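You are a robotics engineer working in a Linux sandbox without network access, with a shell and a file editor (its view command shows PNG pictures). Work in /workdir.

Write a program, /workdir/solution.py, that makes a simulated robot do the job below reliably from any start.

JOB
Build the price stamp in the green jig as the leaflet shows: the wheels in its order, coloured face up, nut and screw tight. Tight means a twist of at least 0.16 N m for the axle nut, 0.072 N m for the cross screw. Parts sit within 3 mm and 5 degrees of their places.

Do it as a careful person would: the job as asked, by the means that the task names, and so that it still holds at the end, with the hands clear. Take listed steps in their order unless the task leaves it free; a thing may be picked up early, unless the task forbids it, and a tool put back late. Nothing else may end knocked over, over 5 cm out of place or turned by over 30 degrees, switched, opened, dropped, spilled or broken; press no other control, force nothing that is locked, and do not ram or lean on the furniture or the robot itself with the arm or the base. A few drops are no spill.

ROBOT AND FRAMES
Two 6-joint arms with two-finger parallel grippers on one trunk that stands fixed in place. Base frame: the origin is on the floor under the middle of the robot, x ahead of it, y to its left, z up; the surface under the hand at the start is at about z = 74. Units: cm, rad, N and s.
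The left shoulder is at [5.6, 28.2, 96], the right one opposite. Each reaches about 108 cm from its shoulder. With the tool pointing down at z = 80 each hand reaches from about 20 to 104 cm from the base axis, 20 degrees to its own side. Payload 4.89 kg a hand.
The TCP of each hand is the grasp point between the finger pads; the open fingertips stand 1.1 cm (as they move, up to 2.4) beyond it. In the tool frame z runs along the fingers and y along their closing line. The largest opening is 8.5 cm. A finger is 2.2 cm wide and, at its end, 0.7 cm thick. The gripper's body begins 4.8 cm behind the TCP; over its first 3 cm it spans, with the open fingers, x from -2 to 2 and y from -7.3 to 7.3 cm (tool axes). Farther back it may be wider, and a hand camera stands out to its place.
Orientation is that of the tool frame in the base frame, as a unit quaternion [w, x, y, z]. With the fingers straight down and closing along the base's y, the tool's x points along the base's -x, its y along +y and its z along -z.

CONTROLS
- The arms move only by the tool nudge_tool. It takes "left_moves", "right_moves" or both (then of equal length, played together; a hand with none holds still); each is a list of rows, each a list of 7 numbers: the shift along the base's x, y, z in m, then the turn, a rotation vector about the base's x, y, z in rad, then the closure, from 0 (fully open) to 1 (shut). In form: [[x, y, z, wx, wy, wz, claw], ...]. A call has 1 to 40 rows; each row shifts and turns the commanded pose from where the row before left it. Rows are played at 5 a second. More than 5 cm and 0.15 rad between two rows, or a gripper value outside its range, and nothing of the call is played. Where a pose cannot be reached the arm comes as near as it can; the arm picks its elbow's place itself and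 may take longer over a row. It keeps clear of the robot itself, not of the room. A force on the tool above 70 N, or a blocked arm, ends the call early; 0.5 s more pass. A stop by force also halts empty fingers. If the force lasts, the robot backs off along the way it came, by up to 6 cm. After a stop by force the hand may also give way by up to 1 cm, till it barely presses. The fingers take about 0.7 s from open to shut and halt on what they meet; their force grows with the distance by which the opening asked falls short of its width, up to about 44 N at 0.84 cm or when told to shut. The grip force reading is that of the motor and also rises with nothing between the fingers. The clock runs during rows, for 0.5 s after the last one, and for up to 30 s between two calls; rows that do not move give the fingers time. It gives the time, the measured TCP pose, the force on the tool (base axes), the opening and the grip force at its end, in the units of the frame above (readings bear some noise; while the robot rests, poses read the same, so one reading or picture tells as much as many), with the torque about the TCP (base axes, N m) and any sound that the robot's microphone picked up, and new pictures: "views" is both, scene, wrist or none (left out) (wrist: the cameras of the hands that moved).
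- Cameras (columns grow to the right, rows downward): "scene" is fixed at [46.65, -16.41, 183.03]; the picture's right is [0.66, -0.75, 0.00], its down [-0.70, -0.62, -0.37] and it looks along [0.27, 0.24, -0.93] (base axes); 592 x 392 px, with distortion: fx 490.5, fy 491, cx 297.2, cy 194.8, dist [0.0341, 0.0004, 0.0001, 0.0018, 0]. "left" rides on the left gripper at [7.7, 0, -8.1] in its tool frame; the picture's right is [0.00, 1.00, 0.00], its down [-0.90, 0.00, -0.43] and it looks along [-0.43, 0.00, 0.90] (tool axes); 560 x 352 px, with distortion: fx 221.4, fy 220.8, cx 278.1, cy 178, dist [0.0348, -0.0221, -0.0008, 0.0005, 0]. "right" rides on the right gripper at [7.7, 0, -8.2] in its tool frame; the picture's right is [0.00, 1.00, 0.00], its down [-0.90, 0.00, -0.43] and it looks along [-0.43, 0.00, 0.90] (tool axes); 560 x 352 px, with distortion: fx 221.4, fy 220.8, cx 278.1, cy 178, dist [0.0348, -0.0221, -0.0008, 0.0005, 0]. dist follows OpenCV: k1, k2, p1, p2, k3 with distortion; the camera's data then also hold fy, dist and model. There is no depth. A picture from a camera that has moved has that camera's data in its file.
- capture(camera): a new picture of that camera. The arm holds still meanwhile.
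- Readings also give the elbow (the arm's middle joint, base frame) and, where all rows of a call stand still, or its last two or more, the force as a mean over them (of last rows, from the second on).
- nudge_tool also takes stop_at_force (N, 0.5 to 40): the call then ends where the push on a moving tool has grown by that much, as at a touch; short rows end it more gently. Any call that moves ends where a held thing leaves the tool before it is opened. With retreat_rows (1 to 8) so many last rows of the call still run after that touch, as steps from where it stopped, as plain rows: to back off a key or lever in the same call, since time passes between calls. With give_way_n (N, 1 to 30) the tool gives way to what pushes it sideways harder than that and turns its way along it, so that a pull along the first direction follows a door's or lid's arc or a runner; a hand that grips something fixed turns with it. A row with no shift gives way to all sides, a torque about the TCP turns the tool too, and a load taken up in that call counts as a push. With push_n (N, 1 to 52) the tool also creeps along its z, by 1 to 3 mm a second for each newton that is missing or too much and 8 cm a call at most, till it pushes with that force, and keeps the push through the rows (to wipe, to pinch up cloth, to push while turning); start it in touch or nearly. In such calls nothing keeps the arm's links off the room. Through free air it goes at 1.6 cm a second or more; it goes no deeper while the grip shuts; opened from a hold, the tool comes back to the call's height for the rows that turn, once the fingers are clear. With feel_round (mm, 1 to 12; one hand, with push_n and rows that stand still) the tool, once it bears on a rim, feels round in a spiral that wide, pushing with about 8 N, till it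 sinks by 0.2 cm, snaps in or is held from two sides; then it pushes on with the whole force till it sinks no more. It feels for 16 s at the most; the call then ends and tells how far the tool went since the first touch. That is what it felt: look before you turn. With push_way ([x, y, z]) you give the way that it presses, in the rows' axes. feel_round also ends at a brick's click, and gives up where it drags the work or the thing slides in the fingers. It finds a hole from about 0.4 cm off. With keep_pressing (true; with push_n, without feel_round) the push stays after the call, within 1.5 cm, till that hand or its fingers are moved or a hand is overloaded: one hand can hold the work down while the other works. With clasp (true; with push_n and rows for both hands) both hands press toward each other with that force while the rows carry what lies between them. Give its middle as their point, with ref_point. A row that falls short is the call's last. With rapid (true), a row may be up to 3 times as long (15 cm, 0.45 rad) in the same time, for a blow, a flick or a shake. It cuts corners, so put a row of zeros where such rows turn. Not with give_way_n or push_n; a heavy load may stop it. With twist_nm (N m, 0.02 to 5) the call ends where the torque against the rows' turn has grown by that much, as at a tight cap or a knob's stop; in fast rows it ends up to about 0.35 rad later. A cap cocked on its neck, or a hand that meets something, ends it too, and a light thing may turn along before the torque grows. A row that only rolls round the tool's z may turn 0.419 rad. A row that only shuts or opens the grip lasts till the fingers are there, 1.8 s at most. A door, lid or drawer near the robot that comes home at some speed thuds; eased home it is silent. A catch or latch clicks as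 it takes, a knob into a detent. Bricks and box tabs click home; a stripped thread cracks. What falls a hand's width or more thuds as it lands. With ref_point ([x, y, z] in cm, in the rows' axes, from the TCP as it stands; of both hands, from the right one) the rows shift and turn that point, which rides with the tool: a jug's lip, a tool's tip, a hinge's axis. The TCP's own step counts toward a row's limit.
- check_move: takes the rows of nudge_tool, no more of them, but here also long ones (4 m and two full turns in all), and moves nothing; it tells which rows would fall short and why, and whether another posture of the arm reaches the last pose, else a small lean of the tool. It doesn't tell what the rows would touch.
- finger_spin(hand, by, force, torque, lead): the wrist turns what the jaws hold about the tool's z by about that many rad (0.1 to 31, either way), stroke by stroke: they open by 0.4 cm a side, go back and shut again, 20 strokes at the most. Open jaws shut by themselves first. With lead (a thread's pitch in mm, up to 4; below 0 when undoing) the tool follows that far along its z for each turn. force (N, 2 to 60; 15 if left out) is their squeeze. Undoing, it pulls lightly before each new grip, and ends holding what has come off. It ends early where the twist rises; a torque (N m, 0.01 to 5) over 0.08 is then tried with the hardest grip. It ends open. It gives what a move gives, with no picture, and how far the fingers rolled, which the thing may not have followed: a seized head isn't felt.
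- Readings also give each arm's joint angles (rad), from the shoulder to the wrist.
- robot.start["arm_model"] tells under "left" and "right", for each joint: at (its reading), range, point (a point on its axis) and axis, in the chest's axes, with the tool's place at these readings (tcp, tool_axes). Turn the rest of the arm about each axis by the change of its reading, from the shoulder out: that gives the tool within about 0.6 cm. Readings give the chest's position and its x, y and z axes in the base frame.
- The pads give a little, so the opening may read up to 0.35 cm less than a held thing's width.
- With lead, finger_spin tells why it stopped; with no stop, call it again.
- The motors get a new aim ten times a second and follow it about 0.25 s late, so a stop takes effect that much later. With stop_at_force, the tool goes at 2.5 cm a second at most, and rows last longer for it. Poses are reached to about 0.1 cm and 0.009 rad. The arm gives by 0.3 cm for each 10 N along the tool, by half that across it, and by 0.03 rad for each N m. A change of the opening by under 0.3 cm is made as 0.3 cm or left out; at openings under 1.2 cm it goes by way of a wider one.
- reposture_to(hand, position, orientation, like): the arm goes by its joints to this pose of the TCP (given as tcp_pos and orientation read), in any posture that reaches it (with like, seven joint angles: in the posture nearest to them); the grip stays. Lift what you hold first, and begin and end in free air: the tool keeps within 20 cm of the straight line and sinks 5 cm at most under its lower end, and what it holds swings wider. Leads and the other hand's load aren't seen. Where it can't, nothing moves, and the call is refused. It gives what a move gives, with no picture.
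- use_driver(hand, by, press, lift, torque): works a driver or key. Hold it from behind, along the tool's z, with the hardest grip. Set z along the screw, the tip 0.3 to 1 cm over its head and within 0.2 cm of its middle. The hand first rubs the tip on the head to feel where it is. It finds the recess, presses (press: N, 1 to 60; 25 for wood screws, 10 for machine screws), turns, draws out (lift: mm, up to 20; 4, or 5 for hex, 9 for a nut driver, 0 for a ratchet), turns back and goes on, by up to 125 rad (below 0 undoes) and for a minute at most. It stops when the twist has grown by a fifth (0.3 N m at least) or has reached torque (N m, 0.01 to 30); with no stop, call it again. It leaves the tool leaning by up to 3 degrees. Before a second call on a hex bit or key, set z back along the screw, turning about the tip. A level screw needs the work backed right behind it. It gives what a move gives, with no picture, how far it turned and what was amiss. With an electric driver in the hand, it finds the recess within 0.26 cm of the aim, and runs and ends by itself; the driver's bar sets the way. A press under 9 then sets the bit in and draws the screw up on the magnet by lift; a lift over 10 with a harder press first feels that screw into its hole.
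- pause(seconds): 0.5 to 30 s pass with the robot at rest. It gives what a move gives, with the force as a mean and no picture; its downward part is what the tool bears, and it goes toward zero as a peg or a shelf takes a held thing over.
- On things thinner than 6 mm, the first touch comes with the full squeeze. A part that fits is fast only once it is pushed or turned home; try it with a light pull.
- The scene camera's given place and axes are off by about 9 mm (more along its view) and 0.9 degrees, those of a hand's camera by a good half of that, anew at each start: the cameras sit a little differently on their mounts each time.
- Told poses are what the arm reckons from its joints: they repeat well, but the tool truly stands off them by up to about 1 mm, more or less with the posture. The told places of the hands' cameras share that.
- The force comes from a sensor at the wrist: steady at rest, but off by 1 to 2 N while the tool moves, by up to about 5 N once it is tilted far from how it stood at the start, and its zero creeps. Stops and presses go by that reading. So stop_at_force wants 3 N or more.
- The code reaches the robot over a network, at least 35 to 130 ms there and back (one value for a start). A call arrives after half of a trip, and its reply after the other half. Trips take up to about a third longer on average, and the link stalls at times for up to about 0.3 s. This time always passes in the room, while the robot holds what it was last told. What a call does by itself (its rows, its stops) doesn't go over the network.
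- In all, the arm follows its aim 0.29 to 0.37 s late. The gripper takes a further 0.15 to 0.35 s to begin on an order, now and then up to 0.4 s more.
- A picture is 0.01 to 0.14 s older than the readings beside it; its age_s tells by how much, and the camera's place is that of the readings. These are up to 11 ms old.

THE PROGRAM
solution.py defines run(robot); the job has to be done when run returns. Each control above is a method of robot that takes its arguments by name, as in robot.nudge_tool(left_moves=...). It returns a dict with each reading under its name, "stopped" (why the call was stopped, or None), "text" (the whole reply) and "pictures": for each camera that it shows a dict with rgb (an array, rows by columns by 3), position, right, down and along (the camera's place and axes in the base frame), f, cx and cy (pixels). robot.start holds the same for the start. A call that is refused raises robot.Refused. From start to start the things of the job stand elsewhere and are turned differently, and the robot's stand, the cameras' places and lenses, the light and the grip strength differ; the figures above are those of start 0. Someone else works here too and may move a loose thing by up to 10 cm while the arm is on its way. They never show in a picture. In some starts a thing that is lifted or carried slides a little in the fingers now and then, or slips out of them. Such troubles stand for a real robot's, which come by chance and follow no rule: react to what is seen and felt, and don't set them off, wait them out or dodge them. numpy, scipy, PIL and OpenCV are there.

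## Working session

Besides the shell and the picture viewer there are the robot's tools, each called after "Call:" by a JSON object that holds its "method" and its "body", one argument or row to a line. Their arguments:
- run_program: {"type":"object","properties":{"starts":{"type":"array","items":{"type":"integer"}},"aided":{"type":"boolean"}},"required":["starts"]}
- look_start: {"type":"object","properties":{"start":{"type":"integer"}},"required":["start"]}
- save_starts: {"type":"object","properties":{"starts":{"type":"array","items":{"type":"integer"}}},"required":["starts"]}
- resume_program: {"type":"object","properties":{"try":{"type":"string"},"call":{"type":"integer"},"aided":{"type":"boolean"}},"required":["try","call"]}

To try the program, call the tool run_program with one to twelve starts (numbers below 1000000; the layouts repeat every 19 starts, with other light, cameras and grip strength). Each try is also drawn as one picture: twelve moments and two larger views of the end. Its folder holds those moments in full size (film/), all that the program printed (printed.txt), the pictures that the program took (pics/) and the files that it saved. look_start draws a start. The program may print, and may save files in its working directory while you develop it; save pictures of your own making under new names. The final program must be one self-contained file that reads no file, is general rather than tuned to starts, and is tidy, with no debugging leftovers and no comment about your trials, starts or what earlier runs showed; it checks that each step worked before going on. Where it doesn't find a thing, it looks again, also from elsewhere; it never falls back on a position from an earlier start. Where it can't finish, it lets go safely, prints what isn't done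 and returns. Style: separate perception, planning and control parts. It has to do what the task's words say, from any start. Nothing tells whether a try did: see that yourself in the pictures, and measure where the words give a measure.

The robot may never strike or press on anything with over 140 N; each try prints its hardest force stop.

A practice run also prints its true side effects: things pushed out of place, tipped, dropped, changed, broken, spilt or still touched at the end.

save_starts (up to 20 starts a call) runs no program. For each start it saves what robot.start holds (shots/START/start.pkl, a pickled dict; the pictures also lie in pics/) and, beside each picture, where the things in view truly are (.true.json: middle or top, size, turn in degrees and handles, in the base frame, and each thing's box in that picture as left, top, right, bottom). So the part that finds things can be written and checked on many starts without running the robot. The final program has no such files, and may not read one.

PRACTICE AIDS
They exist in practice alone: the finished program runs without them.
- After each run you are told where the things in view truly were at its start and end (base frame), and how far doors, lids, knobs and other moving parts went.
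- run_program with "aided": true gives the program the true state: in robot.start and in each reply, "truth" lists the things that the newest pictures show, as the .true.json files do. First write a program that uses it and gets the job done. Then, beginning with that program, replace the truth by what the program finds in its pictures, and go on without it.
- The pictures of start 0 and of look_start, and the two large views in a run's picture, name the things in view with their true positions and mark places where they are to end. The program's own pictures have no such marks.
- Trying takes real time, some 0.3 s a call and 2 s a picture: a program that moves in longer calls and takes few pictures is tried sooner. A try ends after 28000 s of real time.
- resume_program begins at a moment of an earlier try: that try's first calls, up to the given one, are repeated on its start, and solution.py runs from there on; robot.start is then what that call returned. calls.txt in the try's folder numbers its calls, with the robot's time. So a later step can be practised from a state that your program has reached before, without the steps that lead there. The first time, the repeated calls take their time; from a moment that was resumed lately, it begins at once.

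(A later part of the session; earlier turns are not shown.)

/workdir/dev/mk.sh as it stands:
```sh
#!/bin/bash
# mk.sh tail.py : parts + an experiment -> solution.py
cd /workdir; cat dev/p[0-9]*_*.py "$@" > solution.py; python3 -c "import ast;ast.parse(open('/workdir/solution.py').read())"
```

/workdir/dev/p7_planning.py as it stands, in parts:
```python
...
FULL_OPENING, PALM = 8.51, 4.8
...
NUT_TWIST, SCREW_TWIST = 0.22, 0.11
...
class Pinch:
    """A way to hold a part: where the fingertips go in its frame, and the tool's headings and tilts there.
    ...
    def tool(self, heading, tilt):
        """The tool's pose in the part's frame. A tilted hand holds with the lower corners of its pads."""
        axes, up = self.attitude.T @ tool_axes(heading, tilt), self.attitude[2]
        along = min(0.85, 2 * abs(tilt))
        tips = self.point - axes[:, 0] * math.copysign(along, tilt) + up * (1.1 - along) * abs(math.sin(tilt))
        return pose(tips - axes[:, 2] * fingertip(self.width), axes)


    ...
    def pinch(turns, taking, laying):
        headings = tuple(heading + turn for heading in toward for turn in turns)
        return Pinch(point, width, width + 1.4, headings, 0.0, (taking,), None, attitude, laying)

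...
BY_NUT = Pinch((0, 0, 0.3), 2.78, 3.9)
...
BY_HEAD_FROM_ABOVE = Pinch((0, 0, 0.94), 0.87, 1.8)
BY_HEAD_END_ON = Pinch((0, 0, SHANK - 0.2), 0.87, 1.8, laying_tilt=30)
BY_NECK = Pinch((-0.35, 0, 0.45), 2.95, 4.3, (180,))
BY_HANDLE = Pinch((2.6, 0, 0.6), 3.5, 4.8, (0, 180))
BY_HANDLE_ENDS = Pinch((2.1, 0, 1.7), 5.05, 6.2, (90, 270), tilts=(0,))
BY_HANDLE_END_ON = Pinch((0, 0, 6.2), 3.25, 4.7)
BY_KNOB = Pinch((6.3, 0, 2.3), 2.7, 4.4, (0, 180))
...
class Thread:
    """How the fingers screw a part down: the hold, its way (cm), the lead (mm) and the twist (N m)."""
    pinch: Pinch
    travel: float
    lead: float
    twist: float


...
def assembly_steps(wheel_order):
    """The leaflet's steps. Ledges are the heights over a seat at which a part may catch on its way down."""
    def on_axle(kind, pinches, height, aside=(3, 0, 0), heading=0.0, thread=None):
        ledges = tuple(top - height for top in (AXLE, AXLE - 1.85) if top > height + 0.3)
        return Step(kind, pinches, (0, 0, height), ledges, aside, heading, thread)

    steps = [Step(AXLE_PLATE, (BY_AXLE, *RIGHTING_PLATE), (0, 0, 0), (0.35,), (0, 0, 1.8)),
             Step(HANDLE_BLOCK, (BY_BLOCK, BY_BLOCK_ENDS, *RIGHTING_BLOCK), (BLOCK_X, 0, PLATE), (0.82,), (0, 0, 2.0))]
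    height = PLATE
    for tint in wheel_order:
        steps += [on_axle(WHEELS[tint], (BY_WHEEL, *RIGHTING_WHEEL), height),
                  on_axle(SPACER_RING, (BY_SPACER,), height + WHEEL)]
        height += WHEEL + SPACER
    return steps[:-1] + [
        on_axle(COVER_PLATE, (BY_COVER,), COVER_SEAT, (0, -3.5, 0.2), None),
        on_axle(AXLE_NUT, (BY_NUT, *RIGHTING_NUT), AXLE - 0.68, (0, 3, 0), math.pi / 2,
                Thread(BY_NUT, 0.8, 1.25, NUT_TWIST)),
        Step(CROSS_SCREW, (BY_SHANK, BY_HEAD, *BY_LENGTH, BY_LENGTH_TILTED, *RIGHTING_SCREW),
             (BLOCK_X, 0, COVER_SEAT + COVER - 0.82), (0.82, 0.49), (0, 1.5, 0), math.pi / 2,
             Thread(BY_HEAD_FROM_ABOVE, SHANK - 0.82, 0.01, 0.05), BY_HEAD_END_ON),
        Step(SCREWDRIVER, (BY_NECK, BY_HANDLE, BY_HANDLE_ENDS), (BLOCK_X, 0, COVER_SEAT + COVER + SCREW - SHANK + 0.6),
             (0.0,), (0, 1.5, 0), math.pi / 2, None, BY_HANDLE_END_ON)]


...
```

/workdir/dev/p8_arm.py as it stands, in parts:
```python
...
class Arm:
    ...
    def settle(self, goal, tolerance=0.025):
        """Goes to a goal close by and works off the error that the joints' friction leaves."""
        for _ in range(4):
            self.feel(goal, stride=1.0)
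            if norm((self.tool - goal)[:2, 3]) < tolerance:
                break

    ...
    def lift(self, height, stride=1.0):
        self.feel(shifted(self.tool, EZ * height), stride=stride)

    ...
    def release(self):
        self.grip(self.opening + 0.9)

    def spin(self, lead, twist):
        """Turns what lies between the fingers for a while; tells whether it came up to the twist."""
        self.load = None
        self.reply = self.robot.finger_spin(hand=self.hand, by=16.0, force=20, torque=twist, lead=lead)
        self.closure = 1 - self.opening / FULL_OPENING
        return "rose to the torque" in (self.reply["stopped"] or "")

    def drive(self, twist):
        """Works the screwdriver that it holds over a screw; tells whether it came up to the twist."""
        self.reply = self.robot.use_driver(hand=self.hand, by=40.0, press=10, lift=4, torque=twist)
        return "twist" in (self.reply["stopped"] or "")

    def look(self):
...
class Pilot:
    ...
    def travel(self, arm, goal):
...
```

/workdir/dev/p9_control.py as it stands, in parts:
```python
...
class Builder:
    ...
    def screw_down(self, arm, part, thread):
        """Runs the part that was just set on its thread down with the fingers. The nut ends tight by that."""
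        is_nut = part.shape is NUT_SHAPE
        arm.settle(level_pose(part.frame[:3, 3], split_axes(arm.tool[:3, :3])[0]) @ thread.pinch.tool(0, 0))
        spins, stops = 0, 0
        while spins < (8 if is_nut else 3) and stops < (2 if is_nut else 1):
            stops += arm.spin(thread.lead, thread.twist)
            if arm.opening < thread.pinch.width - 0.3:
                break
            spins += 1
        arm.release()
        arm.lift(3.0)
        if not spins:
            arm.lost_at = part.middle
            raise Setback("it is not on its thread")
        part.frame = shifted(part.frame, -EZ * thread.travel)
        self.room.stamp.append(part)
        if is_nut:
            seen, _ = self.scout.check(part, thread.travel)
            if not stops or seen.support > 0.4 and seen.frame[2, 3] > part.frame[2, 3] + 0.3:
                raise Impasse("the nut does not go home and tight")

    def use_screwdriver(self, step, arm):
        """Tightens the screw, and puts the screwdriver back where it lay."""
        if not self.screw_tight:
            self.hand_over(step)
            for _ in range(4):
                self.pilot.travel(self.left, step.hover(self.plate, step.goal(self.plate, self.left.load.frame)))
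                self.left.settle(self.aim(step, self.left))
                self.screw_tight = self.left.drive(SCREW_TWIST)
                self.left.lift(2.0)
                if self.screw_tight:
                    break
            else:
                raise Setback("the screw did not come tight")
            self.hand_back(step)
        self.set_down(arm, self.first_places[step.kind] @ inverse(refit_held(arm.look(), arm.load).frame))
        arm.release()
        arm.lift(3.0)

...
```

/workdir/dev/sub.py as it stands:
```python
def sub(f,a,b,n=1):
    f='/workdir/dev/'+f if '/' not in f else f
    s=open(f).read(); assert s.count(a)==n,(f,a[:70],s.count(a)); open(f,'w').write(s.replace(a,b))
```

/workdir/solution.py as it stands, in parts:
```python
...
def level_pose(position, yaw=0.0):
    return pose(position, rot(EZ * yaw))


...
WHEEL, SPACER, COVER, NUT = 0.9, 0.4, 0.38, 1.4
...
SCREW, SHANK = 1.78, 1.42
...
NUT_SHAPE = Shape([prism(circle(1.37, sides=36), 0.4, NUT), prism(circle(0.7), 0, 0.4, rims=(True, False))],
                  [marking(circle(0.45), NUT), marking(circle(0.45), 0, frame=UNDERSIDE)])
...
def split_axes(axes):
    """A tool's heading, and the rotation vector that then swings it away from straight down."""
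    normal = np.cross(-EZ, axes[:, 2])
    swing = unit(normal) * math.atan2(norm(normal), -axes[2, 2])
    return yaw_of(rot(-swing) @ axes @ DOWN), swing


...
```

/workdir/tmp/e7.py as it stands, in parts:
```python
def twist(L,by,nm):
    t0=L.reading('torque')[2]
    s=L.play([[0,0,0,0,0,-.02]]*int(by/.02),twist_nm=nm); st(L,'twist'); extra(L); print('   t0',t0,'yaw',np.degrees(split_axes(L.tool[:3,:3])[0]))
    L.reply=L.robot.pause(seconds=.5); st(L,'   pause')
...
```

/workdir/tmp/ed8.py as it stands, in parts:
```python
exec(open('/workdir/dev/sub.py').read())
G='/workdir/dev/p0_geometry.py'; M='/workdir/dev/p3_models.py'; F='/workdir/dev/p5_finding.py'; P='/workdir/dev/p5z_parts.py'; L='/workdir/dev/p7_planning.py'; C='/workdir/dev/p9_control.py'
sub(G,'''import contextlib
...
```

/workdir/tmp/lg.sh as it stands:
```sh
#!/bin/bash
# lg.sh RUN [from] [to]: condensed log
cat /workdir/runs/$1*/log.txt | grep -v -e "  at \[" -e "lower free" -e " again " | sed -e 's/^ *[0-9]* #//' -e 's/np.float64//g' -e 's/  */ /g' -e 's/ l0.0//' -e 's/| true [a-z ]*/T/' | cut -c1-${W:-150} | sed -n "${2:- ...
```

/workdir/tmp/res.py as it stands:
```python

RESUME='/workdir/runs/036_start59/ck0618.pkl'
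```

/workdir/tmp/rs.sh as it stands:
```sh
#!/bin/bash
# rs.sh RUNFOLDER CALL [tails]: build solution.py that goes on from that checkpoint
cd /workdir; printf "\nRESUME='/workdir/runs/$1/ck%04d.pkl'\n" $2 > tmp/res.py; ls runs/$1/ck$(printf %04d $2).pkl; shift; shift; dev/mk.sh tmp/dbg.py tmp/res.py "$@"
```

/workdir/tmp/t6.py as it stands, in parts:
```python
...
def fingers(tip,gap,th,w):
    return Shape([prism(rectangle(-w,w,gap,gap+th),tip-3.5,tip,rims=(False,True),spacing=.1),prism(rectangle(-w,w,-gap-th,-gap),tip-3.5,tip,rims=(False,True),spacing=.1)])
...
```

```bash
cd /workdir; mkdir -p tmp/bak3; cp dev/p*.py tmp/bak3/; cat > tmp/ed1.py <<'E'
exec(open('/workdir/dev/sub.py').read())
P='/workdir/dev/p7_planning.py'; A='/workdir/dev/p8_arm.py'; C='/workdir/dev/p9_control.py'
sub(P,'BY_NECK = Pinch((-0.35, 0, 0.45), 2.95, 4.3, (180,))','BY_NECK = Pinch((-0.35, 0, 0.45), 2.95, 4.3, (180,), narrowest=2.55)')
sub(P,'BY_HANDLE = Pinch((2.6, 0, 0.6), 3.5, 4.8, (0, 180))','BY_HANDLE = Pinch((2.6, 0, 0.6), 3.5, 4.8, (0, 180), narrowest=3.1)')
sub(P,'BY_HANDLE_END_ON = Pinch((0, 0, 6.2), 3.25, 4.7)','BY_HANDLE_END_ON = Pinch((0, 0, 6.2), 3.45, 4.7, narrowest=3.1)')
sub(P,'''    """How the fingers screw a part down: the hold, its way (cm), the lead (mm) and the twist (N m)."""
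    pinch: Pinch
    travel: float
    lead: float
    twist: float
''','''    """How the fingers screw a part down: the hold, its way (cm), the lead (mm), the twist (N m),
    and the spells (rad) in which they turn it."""
    pinch: Pinch
    travel: float
    lead: float
    twist: float
    spells: tuple
''')
sub(P,'Thread(BY_NUT, 0.8, 1.25, NUT_TWIST))','Thread(BY_NUT, 0.8, 1.25, NUT_TWIST, (16.0,) * 8))')
sub(P,'Thread(BY_HEAD_FROM_ABOVE, SHANK - 0.82, 0.01, 0.05), BY_HEAD_END_ON)','Thread(BY_HEAD_FROM_ABOVE, SHANK - 0.82, 0.01, 0.05, (10.0, 10.0)), BY_HEAD_END_ON)')
sub(P,'COVER_SEAT + COVER + SCREW - SHANK + 0.6),','COVER_SEAT + COVER + SCREW - SHANK + 0.7),')
sub(A,'''    def spin(self, lead, twist):
        """Turns what lies between the fingers for a while; tells whether it came up to the twist."""
        self.load = None
        self.reply = self.robot.finger_spin(hand=self.hand, by=16.0, force=20, torque=twist, lead=lead)
        self.closure = 1 - self.opening / FULL_OPENING
        return "rose to the torque" in (self.reply["stopped"] or "")

    def drive(self, twist):
        """Works the screwdriver that it holds over a screw; tells whether it came up to the twist."""
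        self.reply = self.robot.use_driver(hand=self.hand, by=40.0, press=10, lift=4, torque=twist)
        return "twist" in (self.reply["stopped"] or "")
''','''    def spin(self, angle, lead, twist):
        """Turns what lies between the fingers; tells whether it withstood the twist and stayed put."""
        self.load = None
        self.reply = self.robot.finger_spin(hand=self.hand, by=angle, force=20, torque=twist, lead=lead)
        self.closure = 1 - self.opening / FULL_OPENING
        return "rose to the torque" in (self.reply["stopped"] or "") and self.reply["fingers rolled"] < 1.0

    def drive(self, twist):
        """Works the screwdriver that it holds over a screw; tells whether that withstood the twist and stayed put."""
        self.reply = self.robot.use_driver(hand=self.hand, by=40.0, press=10, lift=4, torque=twist)
        return "twist" in (self.reply["stopped"] or "") and self.reply["turned"] < 1.0
''')
sub(C,'''        """Runs the part that was just set on its thread down with the fingers. The nut ends tight by that."""
        is_nut = part.shape is NUT_SHAPE
        arm.settle(level_pose(part.frame[:3, 3], split_axes(arm.tool[:3, :3])[0]) @ thread.pinch.tool(0, 0))
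        spins, stops = 0, 0
        while spins < (8 if is_nut else 3) and stops < (2 if is_nut else 1):
            stops += arm.spin(thread.lead, thread.twist)
            if arm.opening < thread.pinch.width - 0.3:
                break
            spins += 1
        arm.release()
        arm.lift(3.0)
        if not spins:
''','''        """Turns the part that was just set on its thread by hand: the nut till it is tight, the screw half way."""
        is_nut, started, tight = part.shape is NUT_SHAPE, False, False
        arm.settle(level_pose(part.frame[:3, 3], split_axes(arm.tool[:3, :3])[0]) @ thread.pinch.tool(0, 0))
        for angle in thread.spells:
            tight = arm.spin(angle, thread.lead, thread.twist) and is_nut
            found = arm.opening > thread.pinch.width - 0.3
            started |= found
            if tight or not found:
                break
        arm.release()
        arm.lift(3.0)
        if not started:
''')
sub(C,'if not stops or seen.support','if not tight or seen.support')
sub(C,'''            for _ in range(4):
                self.pilot.travel(self.left, step.hover''','''            for _ in range(8):
                self.pilot.travel(self.left, step.hover''')
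E
python tmp/ed1.py; dev/mk.sh tmp/dbg.py; python -m py_compile solution.py; awk 'length>120' dev/p*.py | head
```

```text
(no output)
```

```bash
cd /workdir; tmp/rs.sh 041_start81 747
```

```text
runs/041_start81/ck0747.pkl
```

Call:
{"method": "resume_program", "body": {
  "try": "041_start81",
  "call": 747,
  "aided": true
}}

```text
start 81: the program ran to its end; ended at 2267 s after 131 calls; force stops 0; side effects: none; picture: runs/042_start81/film.png
truly, at the start (base frame, cm): axle plate middle [78.4, -5.3, 78.2], turned -30.0 degrees; handle block middle [60.1, -1.1, 76.5], turned -71.0 degrees; cover plate middle [56.6, -18.8, 75.5], turned -90.0 degrees; type wheel middle [70.2, 26.5, 74.9], turned -92.0 degrees; spacer middle [77.4, 34.9, 75.5], turned -92.0 degrees; type wheel middle [71.4, 49.6, 74.4], turned -158.0 degrees; spacer middle [77.1, 29.1, 75.5], turned -92.0 degrees; type wheel middle [45.9, 17.1, 74.4], turned 89.0 degrees; spacer middle [76.9, 23.4, 75.5], turned -92.0 degrees; type wheel middle [66.0, 34.0, 74.9], turned 87.0 degrees; spacer middle [76.7, 17.6, 75.5], turned -92.0 degrees; type wheel middle [81.8, 45.8, 74.4], turned -119.0 degrees; axle nut middle [69.1, -36.9, 75.2], turned -88.0 degrees; cross screw middle [77.9, -30.0, 74.4], turned -50.0 degrees; type wheel tray middle [69.4, 26.5, 74.8], turned -92.0 degrees; stubby screwdriver middle [56.5, -30.3, 76.1], turned -90.0 degrees
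truly, at the end (base frame, cm): axle plate middle [69.8, 6.2, 79.2], turned -90.0 degrees; handle block middle [69.7, 1.0, 78.5], turned -92.0 degrees; cover plate middle [69.8, 6.2, 81.8], turned -88.0 degrees; type wheel middle [69.8, 8.4, 75.8], turned -171.0 degrees; type wheel middle [69.9, 8.5, 78.4], turned 62.0 degrees; type wheel middle [69.9, 8.5, 77.1], turned 14.0 degrees; type wheel middle [69.9, 8.5, 79.7], turned -28.0 degrees; type wheel middle [69.9, 8.5, 81.0], turned 95.0 degrees; axle nut middle [69.8, 8.5, 82.7], turned 70.0 degrees; cross screw middle [69.9, 4.1, 81.5], turned -110.0 degrees; stubby screwdriver middle [56.6, -30.2, 75.9], turned -85.0 degrees; frame tray middle [63.1, -25.3, 75.1], turned -90.0 degrees; letter s block middle [62.0, -52.9, 75.7], turned -94.0 degrees; type wheel tray middle [69.4, 26.6, 74.8], turned -92.0 degrees; letter y block middle [62.0, -58.3, 75.7], turned -90.0 degrees; letter t block middle [68.8, -52.9, 75.7], turned -86.0 degrees
screwdriver: it slipped out of the fingers; trying again
built
```

```bash
cd /workdir; W=190 tmp/lg.sh 042_start81; ls runs | tail -3
```

```text
747 STEP screwdriver 
747 leads screwdriver Screwdriver 12 [([56.0, -30.0], 0.75), ([69.0, 11.0], 0.17), ([72.0, -2.0], 0.04), ([56.0, -29.0], 0.0)] 10s
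754 seen screwdriver 1 [ 56.44 -30.25 74.5 ] y87.5 l0.5 z [-0. -0.01 1. ] s0.82 [752, 754] T[56.5, -30.3, 76.1] y-90.0 l0
754 grasp right [ 56.43 -30.62 77.3 ] h-92 t0 w 2.95 direct leeway 1.12 547 0.0s
765 shut right 2.91 gf 21.6
768 held 768 [-0.02 0.03 0. ] [ 0.4 -0.98 -0.63] s0.66
777 shut left 3.12 gf 21.4
781 STOP nudge_tool stopped in row 6 (left hand): the held thing left the tool; the commanded pose is now the measured one
781 TEXT heard: thud
781 PRINT screwdriver: it slipped out of the fingers; trying again
789 leads screwdriver Screwdriver 2 [([55.0, 12.0], 0.67), ([70.0, 2.0], 0.0)] 2s
793 seen screwdriver 1 [54.93 11.85 74.5 ] y0.8 l2.4 z [-0.04 -0. 1. ] s0.74 [791, 793] T[54.9, 11.4, 75.4] y-172.0 l78
793 grasp right [54.46 11.85 77.28] h-179 t2 w 2.95 direct leeway 0.99 191 0.1s
805 shut right 2.59 gf 21.6
809 held 809 [0.12 0.21 0.33] [-8.87 -0.89 2.5 ] s0.61
817 shut left 3.39 gf 22.0
824 held 824 [-0.02 0.1 -0. ] [-0.91 0.93 -0.89] s0.66
824 stamp [0.08 0.06 0. ] s0.88
824 goal [69.71 4.28 91.57] h0 t2 seat [69.86 4.26 83.02] y82.2
829 STOP use_driver the twist has grown
829 driver [69.58, 4.29, 90.72] [-0.2, 1.1, 0.8] [-0.1, -0.12, -0.02] op 3.39 turned: 0.052 / stopped: the twist has grown
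832 held 832 [ 0.07 -0.01 -0. ] [ 0.2 0.73 -0.17] s0.66
841 shut right 2.56 gf 21.6
846 held 846 [-0.14 -0.02 -0.01] [ 0.01 -1.43 -0.46] s0.72
850 lower touch [ 56.46 -30.53 77.53] over last 0.23 op 2.56
858 check [69.82 4.15 75.28] y-94.2 l0.1 off [ 0.09 -0.01 -0.08] s0.88 [856, 858] T[69.6, 1.0, 78.5] y-94.0 l0
858 cover [69.83 8.52 81.51] y-90.1 l0.4 s0.86 T[69.8, 6.2, 81.8] y-90.0 l0
869 shut left 2.8 gf 21.5
877 check [69.92 4.2 75.36] y-92.0 l0.6 off [ 0.04 0.09 -0. ] s0.85 [875, 877] T[69.7, 1.0, 78.5] y-92.0 l0
877 cover [69.81 8.58 81.63] y-87.6 l0.8 s0.87 T[69.8, 6.2, 81.8] y-88.0 l0
877 PRINT built
041_start80
041_start81
042_start81
```

```bash
cd /workdir; dev/mk.sh tmp/dbg.py; python -m py_compile solution.py; grep -c RESUME= solution.py
```

```text
0
```

Call:
{"method": "run_program", "body": {
  "starts": [82,83,84,85,86,87,88,89,90,91,92,93],
  "aided": true
}}

```text
start 82: the program ran to its end; ended at 1938 s after 881 calls; force stops 0; side effects: none; picture: runs/043_start82/film.png
truly, at the start (base frame, cm): axle plate middle [66.1, -22.8, 78.7], turned 76.0 degrees; handle block middle [60.0, -3.3, 76.9], turned -19.0 degrees; cover plate middle [58.6, -21.7, 75.5], turned -92.0 degrees; type wheel middle [72.5, 7.5, 74.4], turned -36.0 degrees; spacer middle [71.4, 34.2, 75.5], turned -90.0 degrees; type wheel middle [50.7, 4.5, 74.4], turned 115.0 degrees; spacer middle [71.4, 28.4, 75.5], turned -90.0 degrees; type wheel middle [91.2, 31.8, 74.4], turned 105.0 degrees; spacer middle [71.4, 22.6, 75.5], turned -90.0 degrees; type wheel middle [42.0, 8.8, 74.4], turned 120.0 degrees; spacer middle [71.4, 16.8, 75.5], turned -90.0 degrees; type wheel middle [83.5, 40.7, 74.4], turned 40.0 degrees; axle nut middle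 [45.7, -6.8, 74.7], turned 61.0 degrees; cross screw middle [66.5, -47.1, 74.3], turned 167.0 degrees; type wheel tray middle [63.8, 25.5, 74.8], turned -90.0 degrees; stubby screwdriver middle [58.3, -33.2, 76.1], turned -92.0 degrees
truly, at the end (base frame, cm): axle plate middle [64.8, 1.2, 79.2], turned -90.0 degrees; handle block middle [64.9, -3.9, 78.5], turned -90.0 degrees; cover plate middle [64.8, 1.2, 81.8], turned -90.0 degrees; type wheel middle [64.9, 3.5, 75.8], turned -111.0 degrees; type wheel middle [64.9, 3.5, 77.1], turned -70.0 degrees; type wheel middle [64.9, 3.5, 78.4], turned 34.0 degrees; type wheel middle [64.9, 3.5, 79.7], turned 61.0 degrees; type wheel middle [64.9, 3.5, 81.0], turned -173.0 degrees; axle nut middle [64.8, 3.5, 82.7], turned -38.0 degrees; cross screw middle [64.9, -0.8, 81.5], turned -154.0 degrees; stubby screwdriver middle [58.5, -33.2, 76.1], turned -94.0 degrees; type wheel tray middle [63.8, 25.5, 74.8], turned -90.0 degrees; frame tray middle [64.9, -28.4, 75.1], turned -92.0 degrees; letter s block middle [57.0, -57.9, 75.7], turned -94.0 degrees; letter t block middle [63.8, -57.9, 75.7], turned -86.0 degrees; letter y block middle [57.0, -63.3, 75.7], turned -90.0 degrees
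blue wheel: it has shifted in the fingers; trying again
The stamp is built.

start 83: the program ran to its end; ended at 1899 s after 824 calls; force stops 0; side effects: none; picture: runs/043_start83/film.png
truly, at the start (base frame, cm): axle plate middle [76.0, -16.6, 78.7], turned -14.0 degrees; handle block middle [57.0, -15.3, 76.9], turned -74.0 degrees; cover plate middle [62.8, -17.0, 75.5], turned -93.0 degrees; type wheel middle [72.4, 29.1, 74.9], turned 108.0 degrees; spacer middle [81.9, 36.7, 75.5], turned -85.0 degrees; type wheel middle [85.0, -0.1, 74.4], turned -97.0 degrees; spacer middle [82.4, 31.0, 75.5], turned -85.0 degrees; type wheel middle [76.5, 17.7, 74.9], turned 15.0 degrees; spacer middle [82.9, 25.2, 75.5], turned -85.0 degrees; type wheel middle [65.1, -2.2, 74.4], turned 105.0 degrees; spacer middle [83.5, 19.4, 75.5], turned -85.0 degrees; type wheel middle [65.1, 7.5, 74.4], turned -146.0 degrees; axle nut middle [75.8, -28.8, 75.2], turned -43.0 degrees; cross screw middle [61.9, -45.0, 74.3], turned 129.0 degrees; stubby screwdriver middle [62.1, -28.5, 76.1], turned -93.0 degrees; frame tray middle [68.9, -23.9, 75.1], turned -93.0 degrees
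truly, at the end (base frame, cm): axle plate middle [74.8, 1.2, 79.2], turned -90.0 degrees; handle block middle [74.9, -3.9, 78.5], turned -89.0 degrees; cover plate middle [74.8, 1.2, 81.8], turned -90.0 degrees; type wheel middle [74.8, 3.5, 75.8], turned -71.0 degrees; type wheel middle [74.8, 3.5, 78.4], turned 163.0 degrees; type wheel middle [74.8, 3.5, 77.1], turned 16.0 degrees; type wheel middle [74.8, 3.5, 81.0], turned 26.0 degrees; type wheel middle [74.8, 3.5, 79.7], turned -128.0 degrees; axle nut middle [74.8, 3.5, 82.7], turned -89.0 degrees; cross screw middle [74.9, -0.8, 81.5], turned -126.0 degrees; stubby screwdriver middle [62.2, -28.7, 76.1], turned -94.0 degrees; frame tray middle [68.9, -23.9, 75.1], turned -93.0 degrees; type wheel tray middle [75.1, 27.4, 74.8], turned -85.0 degrees; letter s block middle [67.0, -57.9, 75.7], turned -94.0 degrees
The stamp is built.

start 84: the program ran to its end; ended at 1911 s after 814 calls; force stops 0; side effects: none; picture: runs/043_start84/film.png
truly, at the start (base frame, cm): axle plate middle [74.5, -14.7, 78.2], turned -169.0 degrees; handle block middle [56.2, -25.8, 77.5], turned 22.0 degrees; cover plate middle [46.1, -24.0, 75.5], turned -80.0 degrees; type wheel middle [55.8, 0.8, 74.4], turned -51.0 degrees; spacer middle [61.2, 33.2, 75.5], turned -90.0 degrees; type wheel middle [68.7, 38.0, 74.4], turned 41.0 degrees; spacer middle [61.2, 27.4, 75.5], turned -90.0 degrees; type wheel middle [45.6, 4.1, 74.4], turned -48.0 degrees; spacer middle [61.1, 21.6, 75.5], turned -90.0 degrees; type wheel middle [45.7, 21.7, 74.9], turned 29.0 degrees; spacer middle [61.1, 15.8, 75.5], turned -90.0 degrees; type wheel middle [73.7, -1.7, 74.4], turned 87.0 degrees; axle nut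 middle [52.3, -5.6, 74.7], turned -129.0 degrees; cross screw middle [60.5, -20.3, 74.8], turned -85.0 degrees; type wheel tray middle [53.6, 24.5, 74.8], turned -90.0 degrees; frame tray middle [53.7, -29.3, 75.1], turned -80.0 degrees
truly, at the end (base frame, cm): axle plate middle [64.8, 1.2, 79.2], turned -90.0 degrees; handle block middle [64.9, -4.0, 78.5], turned -88.0 degrees; cover plate middle [64.8, 1.2, 81.8], turned -91.0 degrees; type wheel middle [64.8, 3.4, 75.8], turned -57.0 degrees; type wheel middle [64.8, 3.5, 78.4], turned -38.0 degrees; type wheel middle [64.8, 3.5, 77.1], turned -71.0 degrees; type wheel middle [64.9, 3.5, 81.0], turned -40.0 degrees; type wheel middle [64.8, 3.5, 79.7], turned -4.0 degrees; axle nut middle [64.8, 3.5, 82.7], turned 168.0 degrees; cross screw middle [64.8, -0.8, 81.5], turned -92.0 degrees; stubby screwdriver middle [48.3, -35.3, 76.1], turned -82.0 degrees; frame tray middle [53.6, -29.3, 75.1], turned -80.0 degrees; type wheel tray middle [53.6, 24.5, 74.8], turned -90.0 degrees; letter s block middle [57.0, -57.9, 75.7], turned -94.0 degrees; letter t block middle [63.8, -57.9, 75.7], turned -86.0 degrees; letter y block middle [57.0, -63.3, 75.7], turned -90.0 degrees
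red wheel: it is no longer where it was seen; trying again
The stamp is built.

start 85: the program ran to its end; ended at 2083 s after 865 calls; force stops 0; side effects: none; picture: runs/043_start85/film.png
truly, at the start (base frame, cm): axle plate middle [83.9, -8.2, 78.2], turned 59.0 degrees; handle block middle [82.4, 4.0, 76.5], turned -121.0 degrees; cover plate middle [67.3, -21.0, 75.5], turned -90.0 degrees; type wheel middle [74.3, 20.4, 74.9], turned 97.0 degrees; spacer middle [81.4, 34.2, 75.5], turned -90.0 degrees; type wheel middle [52.4, 30.1, 74.4], turned -61.0 degrees; spacer middle [81.4, 28.4, 75.5], turned -90.0 degrees; type wheel middle [62.6, -9.4, 74.4], turned -109.0 degrees; spacer middle [81.4, 22.6, 75.5], turned -90.0 degrees; type wheel middle [58.0, 5.0, 74.4], turned -134.0 degrees; spacer middle [81.4, 16.8, 75.5], turned -90.0 degrees; type wheel middle [76.4, 45.8, 74.4], turned 40.0 degrees; axle nut middle [94.5, -41.3, 74.7], turned 101.0 degrees; cross screw middle [87.4, -15.3, 74.4], turned 75.0 degrees; stubby screwdriver middle [67.3, -32.5, 76.1], turned -90.0 degrees; frame tray middle [73.8, -27.5, 75.1], turned -90.0 degrees
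truly, at the end (base frame, cm): axle plate middle [74.8, 1.2, 79.2], turned -90.0 degrees; handle block middle [74.9, -3.9, 78.5], turned -90.0 degrees; cover plate middle [74.8, 1.2, 81.8], turned -90.0 degrees; type wheel middle [74.9, 3.5, 75.8], turned 1.0 degrees; type wheel middle [74.9, 3.5, 77.1], turned 168.0 degrees; type wheel middle [74.8, 3.5, 78.4], turned -155.0 degrees; type wheel middle [74.9, 3.5, 79.7], turned 128.0 degrees; type wheel middle [74.9, 3.5, 81.0], turned -143.0 degrees; axle nut middle [74.8, 3.5, 82.7], turned 171.0 degrees; cross screw middle [74.9, -0.8, 81.5], turned -95.0 degrees; stubby screwdriver middle [67.4, -32.4, 76.1], turned -91.0 degrees; frame tray middle [73.8, -27.5, 75.1], turned -90.0 degrees; type wheel tray middle [73.8, 25.5, 74.8], turned -90.0 degrees; letter s block middle [67.0, -57.9, 75.7], turned -94.0 degrees
red wheel: it slipped out of the fingers; trying again
red wheel: it slipped out of the fingers; trying again
cover plate: it slipped out of the fingers; trying again
The stamp is built.

start 86: the program ran to its end; ended at 1604 s after 738 calls; force stops 0; side effects: none; picture: runs/043_start86/film.png
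truly, at the start (base frame, cm): axle plate middle [47.9, 4.4, 78.2], turned -94.0 degrees; handle block middle [44.6, -15.6, 76.9], turned -11.0 degrees; cover plate middle [52.3, -15.6, 75.5], turned -80.0 degrees; type wheel middle [55.1, 13.8, 74.4], turned -114.0 degrees; spacer middle [65.1, 43.6, 75.5], turned -111.0 degrees; type wheel middle [45.5, 30.5, 74.9], turned 114.0 degrees; spacer middle [63.1, 38.1, 75.5], turned -111.0 degrees; type wheel middle [52.4, 47.7, 74.9], turned 151.0 degrees; spacer middle [61.0, 32.7, 75.5], turned -111.0 degrees; type wheel middle [56.5, 2.5, 74.4], turned 137.0 degrees; spacer middle [59.0, 27.3, 75.5], turned -111.0 degrees; type wheel middle [54.8, 37.3, 74.9], turned 84.0 degrees; axle nut middle [81.9, -25.2, 74.7], turned 148.0 degrees; cross screw middle [57.0, -19.3, 74.8], turned -168.0 degrees; frame tray middle [59.9, -20.9, 75.1], turned -80.0 degrees; stubby screwdriver middle [54.3, -26.9, 76.1], turned -80.0 degrees
truly, at the end (base frame, cm): axle plate middle [64.8, 11.2, 79.2], turned -89.0 degrees; handle block middle [64.9, 6.1, 78.5], turned -89.0 degrees; cover plate middle [64.8, 11.3, 81.8], turned -89.0 degrees; type wheel middle [64.8, 13.5, 75.8], turned -153.0 degrees; type wheel middle [64.8, 13.6, 77.1], turned -41.0 degrees; type wheel middle [64.8, 13.5, 78.4], turned -34.0 degrees; type wheel middle [64.8, 13.5, 79.7], turned 56.0 degrees; type wheel middle [64.8, 13.5, 81.0], turned -56.0 degrees; axle nut middle [64.8, 13.5, 82.7], turned 140.0 degrees; cross screw middle [57.0, -19.3, 74.8], turned -168.0 degrees; stubby screwdriver middle [54.3, -26.9, 76.1], turned -80.0 degrees; type wheel tray middle [54.9, 38.1, 74.8], turned -111.0 degrees; letter s block middle [57.0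, -47.9, 75.7], turned -94.0 degrees; frame tray middle [59.9, -20.9, 75.1], turned -80.0 degrees; letter y block middle [57.0, -53.3, 75.7], turned -90.0 degrees; letter t block middle [63.8, -47.9, 75.7], turned -86.0 degrees
cross screw: the cross screw lies where no hand can take it; trying again
cross screw: the cross screw lies where no hand can take it; trying again
cross screw: the cross screw lies where no hand can take it; trying again
cross screw: the cross screw lies where no hand can take it; trying again
cross screw: the cross screw lies where no hand can take it; trying again
cross screw: the cross screw lies where no hand can take it; trying again
cross screw: the cross screw lies where no hand can take it; trying again
Stopped: the cross screw could not be fitted. Not done: cross screw, screwdriver, squaring the handle.

start 87: the program ran to its end; ended at 2096 s after 866 calls; force stops 0; side effects: none; picture: runs/043_start87/film.png
truly, at the start (base frame, cm): axle plate middle [50.7, 3.7, 78.2], turned -177.0 degrees; handle block middle [76.9, 13.8, 76.8], turned 129.0 degrees; cover plate middle [53.2, -9.4, 75.5], turned -86.0 degrees; type wheel middle [61.8, 61.0, 74.4], turned 57.0 degrees; spacer middle [75.2, 49.7, 75.5], turned -89.0 degrees; type wheel middle [59.6, 20.5, 74.4], turned 173.0 degrees; spacer middle [75.3, 43.9, 75.5], turned -89.0 degrees; type wheel middle [67.5, 40.7, 74.9], turned 166.0 degrees; spacer middle [75.5, 38.1, 75.5], turned -89.0 degrees; type wheel middle [48.2, 15.8, 74.4], turned 123.0 degrees; spacer middle [75.6, 32.3, 75.5], turned -89.0 degrees; type wheel middle [96.1, 47.0, 74.4], turned -153.0 degrees; axle nut middle [65.4, 2.8, 74.7], turned 153.0 degrees; cross screw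 middle [69.9, -23.9, 74.8], turned -48.0 degrees; type wheel tray middle [67.8, 40.8, 74.8], turned -89.0 degrees; frame tray middle [60.1, -15.5, 75.1], turned -86.0 degrees
truly, at the end (base frame, cm): axle plate middle [69.8, 16.2, 79.2], turned -90.0 degrees; handle block middle [69.8, 11.1, 78.5], turned -90.0 degrees; cover plate middle [69.8, 16.2, 81.8], turned -90.0 degrees; type wheel middle [69.8, 18.5, 75.8], turned -91.0 degrees; type wheel middle [69.8, 18.5, 78.4], turned 99.0 degrees; type wheel middle [69.8, 18.5, 77.1], turned 66.0 degrees; type wheel middle [69.8, 18.5, 79.7], turned 110.0 degrees; type wheel middle [69.9, 18.5, 81.0], turned 30.0 degrees; axle nut middle [69.8, 18.5, 82.7], turned 87.0 degrees; cross screw middle [69.8, 14.3, 81.5], turned -104.0 degrees; stubby screwdriver middle [54.1, -20.9, 76.1], turned -89.0 degrees; letter y block middle [62.0, -48.3, 75.7], turned -90.0 degrees; frame tray middle [60.1, -15.5, 75.1], turned -86.0 degrees; type wheel tray middle [67.8, 40.8, 74.8], turned -89.0 degrees; letter h block middle [62.0, -53.7, 75.7], turned -86.0 degrees; letter r block middle [68.8, -48.3, 75.7], turned -94.0 degrees
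The stamp is built.

start 88: the program ran to its end; ended at 1906 s after 792 calls; force stops 0; side effects: none; picture: runs/043_start88/film.png
truly, at the start (base frame, cm): axle plate middle [79.8, -11.0, 78.2], turned 10.0 degrees; handle block middle [70.6, -3.1, 76.5], turned 75.0 degrees; cover plate middle [69.3, -20.9, 75.5], turned -85.0 degrees; type wheel middle [106.3, 31.4, 74.4], turned -37.0 degrees; spacer middle [75.8, 37.7, 75.5], turned -91.0 degrees; type wheel middle [93.1, 45.2, 74.4], turned -168.0 degrees; spacer middle [75.7, 31.9, 75.5], turned -91.0 degrees; type wheel middle [68.9, 11.4, 74.4], turned -3.0 degrees; spacer middle [75.6, 26.1, 75.5], turned -91.0 degrees; type wheel middle [89.4, 33.9, 74.4], turned 69.0 degrees; spacer middle [75.5, 20.3, 75.5], turned -91.0 degrees; type wheel middle [87.9, 16.7, 74.4], turned 54.0 degrees; axle nut middle [93.8, -26.8, 74.7], turned -26.0 degrees; cross screw middle [79.8, -36.4, 74.9], turned -107.0 degrees; stubby screwdriver middle [70.3, -32.3, 76.1], turned -85.0 degrees; frame tray middle [76.3, -26.8, 75.1], turned -85.0 degrees
truly, at the end (base frame, cm): axle plate middle [79.8, 6.2, 79.2], turned -90.0 degrees; handle block middle [79.9, 1.1, 78.5], turned -89.0 degrees; cover plate middle [79.8, 6.2, 81.8], turned -90.0 degrees; type wheel middle [79.8, 8.4, 75.8], turned 158.0 degrees; type wheel middle [79.9, 8.5, 78.4], turned 45.0 degrees; type wheel middle [79.9, 8.5, 77.1], turned -45.0 degrees; type wheel middle [79.8, 8.5, 81.0], turned -98.0 degrees; type wheel middle [79.9, 8.5, 79.7], turned 35.0 degrees; axle nut middle [79.8, 8.5, 82.7], turned -152.0 degrees; cross screw middle [79.9, 4.2, 81.5], turned -68.0 degrees; type wheel tray middle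 [68.0, 29.1, 74.8], turned -91.0 degrees; stubby screwdriver middle [70.4, -32.3, 76.1], turned -87.0 degrees; frame tray middle [76.3, -26.8, 75.1], turned -85.0 degrees; letter s block middle [72.0, -52.9, 75.7], turned -94.0 degrees
The stamp is built.

start 89: the program ran to its end; ended at 1853 s after 810 calls; force stops 0; side effects: none; picture: runs/043_start89/film.png
truly, at the start (base frame, cm): axle plate middle [52.0, -3.0, 78.2], turned -74.0 degrees; handle block middle [83.6, -33.5, 76.5], turned -152.0 degrees; cover plate middle [54.9, -20.6, 75.5], turned -75.0 degrees; type wheel middle [73.0, 12.8, 74.4], turned -12.0 degrees; spacer middle [73.4, 40.9, 75.5], turned -94.0 degrees; type wheel middle [55.5, 13.6, 74.4], turned 49.0 degrees; spacer middle [72.9, 35.1, 75.5], turned -94.0 degrees; type wheel middle [47.7, 43.1, 74.4], turned -52.0 degrees; spacer middle [72.5, 29.3, 75.5], turned -94.0 degrees; type wheel middle [72.3, -0.6, 74.4], turned -157.0 degrees; spacer middle [72.1, 23.6, 75.5], turned -94.0 degrees; type wheel middle [43.4, 10.3, 74.4], turned -134.0 degrees; axle nut middle [60.6, -22.8, 75.2], turned -1.0 degrees; cross screw middle [65.6, -12.6, 74.8], turned 66.0 degrees; type wheel tray middle [65.2, 32.8, 74.8], turned -94.0 degrees; stubby screwdriver middle [58.0, -31.7, 76.1], turned -75.0 degrees
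truly, at the end (base frame, cm): axle plate middle [64.8, 6.2, 79.2], turned -90.0 degrees; handle block middle [64.9, 1.1, 78.5], turned -90.0 degrees; cover plate middle [64.8, 6.2, 81.8], turned -90.0 degrees; type wheel middle [64.8, 8.5, 75.8], turned -91.0 degrees; type wheel middle [64.8, 8.5, 77.1], turned -84.0 degrees; type wheel middle [64.8, 8.5, 78.4], turned -162.0 degrees; type wheel middle [64.8, 8.5, 81.0], turned 126.0 degrees; type wheel middle [64.8, 8.5, 79.7], turned 170.0 degrees; axle nut middle [64.8, 8.5, 82.7], turned 29.0 degrees; cross screw middle [64.9, 4.2, 81.5], turned -109.0 degrees; stubby screwdriver middle [58.2, -31.7, 76.1], turned -75.0 degrees; frame tray middle [62.9, -25.1, 75.1], turned -75.0 degrees; type wheel tray middle [65.2, 32.8, 74.8], turned -94.0 degrees; letter s block middle [57.0, -52.9, 75.7], turned -94.0 degrees; letter y block middle [57.0, -58.3, 75.7], turned -90.0 degrees; letter t block middle [63.8, -52.9, 75.7], turned -86.0 degrees
The stamp is built.

start 90: the program ran to its end; ended at 2034 s after 864 calls; force stops 0; side effects: none; picture: runs/043_start90/film.png
truly, at the start (base frame, cm): axle plate middle [69.9, -29.6, 78.7], turned 66.0 degrees; handle block middle [70.7, -6.8, 76.5], turned -126.0 degrees; cover plate middle [62.3, -22.4, 75.5], turned -101.0 degrees; type wheel middle [65.2, 5.1, 74.4], turned 87.0 degrees; spacer middle [86.8, 31.6, 75.5], turned -89.0 degrees; type wheel middle [69.9, 44.4, 74.4], turned 145.0 degrees; spacer middle [86.9, 25.8, 75.5], turned -89.0 degrees; type wheel middle [105.0, 32.2, 74.4], turned 57.0 degrees; spacer middle [86.9, 20.0, 75.5], turned -89.0 degrees; type wheel middle [76.6, 13.2, 74.9], turned -32.0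 degrees; spacer middle [87.0, 14.2, 75.5], turned -89.0 degrees; type wheel middle [61.4, 13.6, 74.4], turned 72.0 degrees; axle nut middle [78.1, -27.1, 75.2], turned -84.0 degrees; cross screw middle [63.3, -40.1, 74.9], turned -122.0 degrees; frame tray middle [67.5, -30.0, 75.1], turned -101.0 degrees; stubby screwdriver middle [60.2, -33.7, 76.1], turned -101.0 degrees
truly, at the end (base frame, cm): axle plate middle [79.8, 1.2, 79.2], turned -90.0 degrees; handle block middle [79.9, -3.9, 78.5], turned -90.0 degrees; cover plate middle [79.8, 1.2, 81.8], turned -89.0 degrees; type wheel middle [79.8, 3.5, 75.8], turned -34.0 degrees; type wheel middle [79.8, 3.5, 77.1], turned -11.0 degrees; type wheel middle [79.8, 3.5, 78.4], turned -84.0 degrees; type wheel middle [79.8, 3.5, 79.7], turned -36.0 degrees; type wheel middle [79.8, 3.5, 81.0], turned -17.0 degrees; axle nut middle [79.8, 3.5, 82.7], turned -165.0 degrees; cross screw middle [79.8, -0.8, 81.5], turned -92.0 degrees; stubby screwdriver middle [60.3, -33.7, 76.1], turned -102.0 degrees; frame tray middle [67.5, -30.0, 75.1], turned -100.0 degrees
The stamp is built.

start 91: the program ran to its end; ended at 1796 s after 741 calls; force stops 0; side effects: none; picture: runs/043_start91/film.png
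truly, at the start (base frame, cm): axle plate middle [56.7, -19.1, 78.2], turned -85.0 degrees; handle block middle [92.0, -28.4, 76.5], turned 63.0 degrees; cover plate middle [67.3, -16.0, 75.5], turned -90.0 degrees; type wheel middle [66.1, 33.7, 74.9], turned 105.0 degrees; spacer middle [82.6, 37.4, 75.5], turned -90.0 degrees; type wheel middle [85.6, 44.1, 74.4], turned -95.0 degrees; spacer middle [82.6, 31.6, 75.5], turned -90.0 degrees; type wheel middle [55.5, 28.3, 74.4], turned 93.0 degrees; spacer middle [82.6, 25.8, 75.5], turned -90.0 degrees; type wheel middle [51.5, 18.0, 74.4], turned 125.0 degrees; spacer middle [82.7, 20.0, 75.5], turned -90.0 degrees; type wheel middle [66.5, 11.5, 74.4], turned -166.0 degrees; axle nut middle [84.3, 2.7, 74.7], turned -57.0 degrees; cross screw middle [67.8, 0.3, 74.4], turned -51.0 degrees; stubby screwdriver middle [67.3, -27.5, 76.1], turned -90.0 degrees; frame tray middle [73.8, -22.5, 75.1], turned -90.0 degrees
truly, at the end (base frame, cm): axle plate middle [74.8, 6.2, 79.2], turned -91.0 degrees; handle block middle [74.8, 1.1, 78.5], turned -91.0 degrees; cover plate middle [74.8, 6.2, 81.8], turned -90.0 degrees; type wheel middle [74.8, 8.5, 75.8], turned 16.0 degrees; type wheel middle [74.8, 8.5, 78.4], turned 102.0 degrees; type wheel middle [74.8, 8.5, 77.1], turned -4.0 degrees; type wheel middle [74.8, 8.5, 79.7], turned 49.0 degrees; type wheel middle [74.8, 8.5, 81.0], turned 137.0 degrees; axle nut middle [74.8, 8.5, 82.7], turned -161.0 degrees; cross screw middle [74.9, 4.2, 81.5], turned -136.0 degrees; stubby screwdriver middle [67.5, -27.6, 76.1], turned -92.0 degrees; letter s block middle [67.0, -52.9, 75.7], turned -94.0 degrees; type wheel tray middle [75.0, 28.7, 74.8], turned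 -90.0 degrees; frame tray middle [73.8, -22.5, 75.1], turned -90.0 degrees; letter y block middle [67.0, -58.3, 75.7], turned -90.0 degrees
The stamp is built.

start 92: the program ran to its end; ended at 2058 s after 859 calls; force stops 0; side effects: none; picture: runs/043_start92/film.png
truly, at the start (base frame, cm): axle plate middle [87.6, -28.0, 78.2], turned -86.0 degrees; handle block middle [60.7, -3.5, 76.5], turned -24.0 degrees; cover plate middle [63.8, -20.6, 75.5], turned -83.0 degrees; type wheel middle [51.9, 11.9, 74.4], turned -83.0 degrees; spacer middle [81.6, 40.4, 75.5], turned -88.0 degrees; type wheel middle [68.7, 22.8, 74.9], turned 81.0 degrees; spacer middle [81.8, 34.6, 75.5], turned -88.0 degrees; type wheel middle [57.0, 36.3, 74.4], turned -44.0 degrees; spacer middle [82.1, 28.8, 75.5], turned -88.0 degrees; type wheel middle [83.8, 12.9, 74.4], turned 62.0 degrees; spacer middle [82.3, 23.0, 75.5], turned -88.0 degrees; type wheel middle [97.1, 35.8, 74.4], turned -153.0 degrees; axle nut middle [84.8, -7.9, 74.7], turned 152.0 degrees; cross screw middle [67.4, -21.8, 74.9], turned 74.0 degrees; type wheel tray middle [74.3, 31.4, 74.8], turned -88.0 degrees; stubby screwdriver middle [65.3, -32.0, 76.1], turned -83.0 degrees
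truly, at the end (base frame, cm): axle plate middle [74.8, 6.2, 79.2], turned -90.0 degrees; handle block middle [74.9, 1.0, 78.5], turned -89.0 degrees; cover plate middle [74.7, 6.2, 81.8], turned -91.0 degrees; type wheel middle [74.8, 8.5, 75.8], turned 130.0 degrees; type wheel middle [74.8, 8.4, 77.1], turned -92.0 degrees; type wheel middle [74.9, 8.5, 78.4], turned -124.0 degrees; type wheel middle [74.9, 8.5, 79.7], turned 13.0 degrees; type wheel middle [74.9, 8.5, 81.0], turned 61.0 degrees; axle nut middle [74.8, 8.5, 82.7], turned 140.0 degrees; cross screw middle [74.8, 4.2, 81.5], turned 67.0 degrees; stubby screwdriver middle [65.5, -32.0, 76.1], turned -85.0 degrees; frame tray middle [71.1, -26.2, 75.1], turned -83.0 degrees; letter s block middle [67.0, -52.9, 75.7], turned -94.0 degrees; type wheel tray middle [74.3, 31.4, 74.8], turned -88.0 degrees; letter y block middle [67.0, -58.3, 75.7], turned -90.0 degrees
yellow wheel: it is no longer where it was seen; trying again
cross screw: it slipped out of the fingers; trying again
The stamp is built.

start 93: the program ran to its end; ended at 1775 s after 733 calls; force stops 0; side effects: none; picture: runs/043_start93/film.png
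truly, at the start (base frame, cm): axle plate middle [55.8, -24.2, 78.7], turned 119.0 degrees; handle block middle [69.8, -25.0, 76.7], turned -133.0 degrees; cover plate middle [47.2, -19.0, 75.5], turned -69.0 degrees; type wheel middle [60.3, 18.7, 74.9], turned 147.0 degrees; spacer middle [76.4, 34.2, 75.5], turned -90.0 degrees; type wheel middle [66.7, 43.0, 74.4], turned -179.0 degrees; spacer middle [76.4, 28.4, 75.5], turned -90.0 degrees; type wheel middle [77.9, -9.2, 74.4], turned -81.0 degrees; spacer middle [76.4, 22.6, 75.5], turned -90.0 degrees; type wheel middle [88.2, 37.1, 74.4], turned 30.0 degrees; spacer middle [76.4, 16.8, 75.5], turned -90.0 degrees; type wheel middle [39.6, 19.7, 74.4], turned 70.0 degrees; axle nut middle [59.5, -13.1, 75.2], turned -70.0 degrees; cross screw middle [77.1, -49.0, 74.3], turned -81.0 degrees; frame tray middle [55.6, -22.7, 75.1], turned -69.0 degrees; stubby screwdriver middle [51.4, -29.7, 76.1], turned -69.0 degrees
truly, at the end (base frame, cm): axle plate middle [69.8, 1.2, 79.2], turned -90.0 degrees; handle block middle [69.8, -3.9, 78.5], turned -90.0 degrees; cover plate middle [69.8, 1.2, 81.8], turned -90.0 degrees; type wheel middle [69.9, 3.5, 75.8], turned 67.0 degrees; type wheel middle [69.9, 3.5, 77.1], turned 28.0 degrees; type wheel middle [69.9, 3.5, 78.4], turned -138.0 degrees; type wheel middle [69.9, 3.5, 79.7], turned 0.0 degrees; type wheel middle [69.9, 3.5, 81.0], turned -33.0 degrees; axle nut middle [69.8, 3.5, 82.7], turned -118.0 degrees; cross screw middle [69.8, -0.8, 81.5], turned -170.0 degrees; stubby screwdriver middle [51.6, -29.8, 76.1], turned -70.0 degrees; frame tray middle [55.6, -22.7, 75.1], turned -69.0 degrees; type wheel tray middle [68.8, 25.5, 74.8], turned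 -90.0 degrees; letter s block middle [62.0, -57.9, 75.7], turned -94.0 degrees; letter y block middle [62.0, -63.3, 75.7], turned -90.0 degrees
The stamp is built.
```

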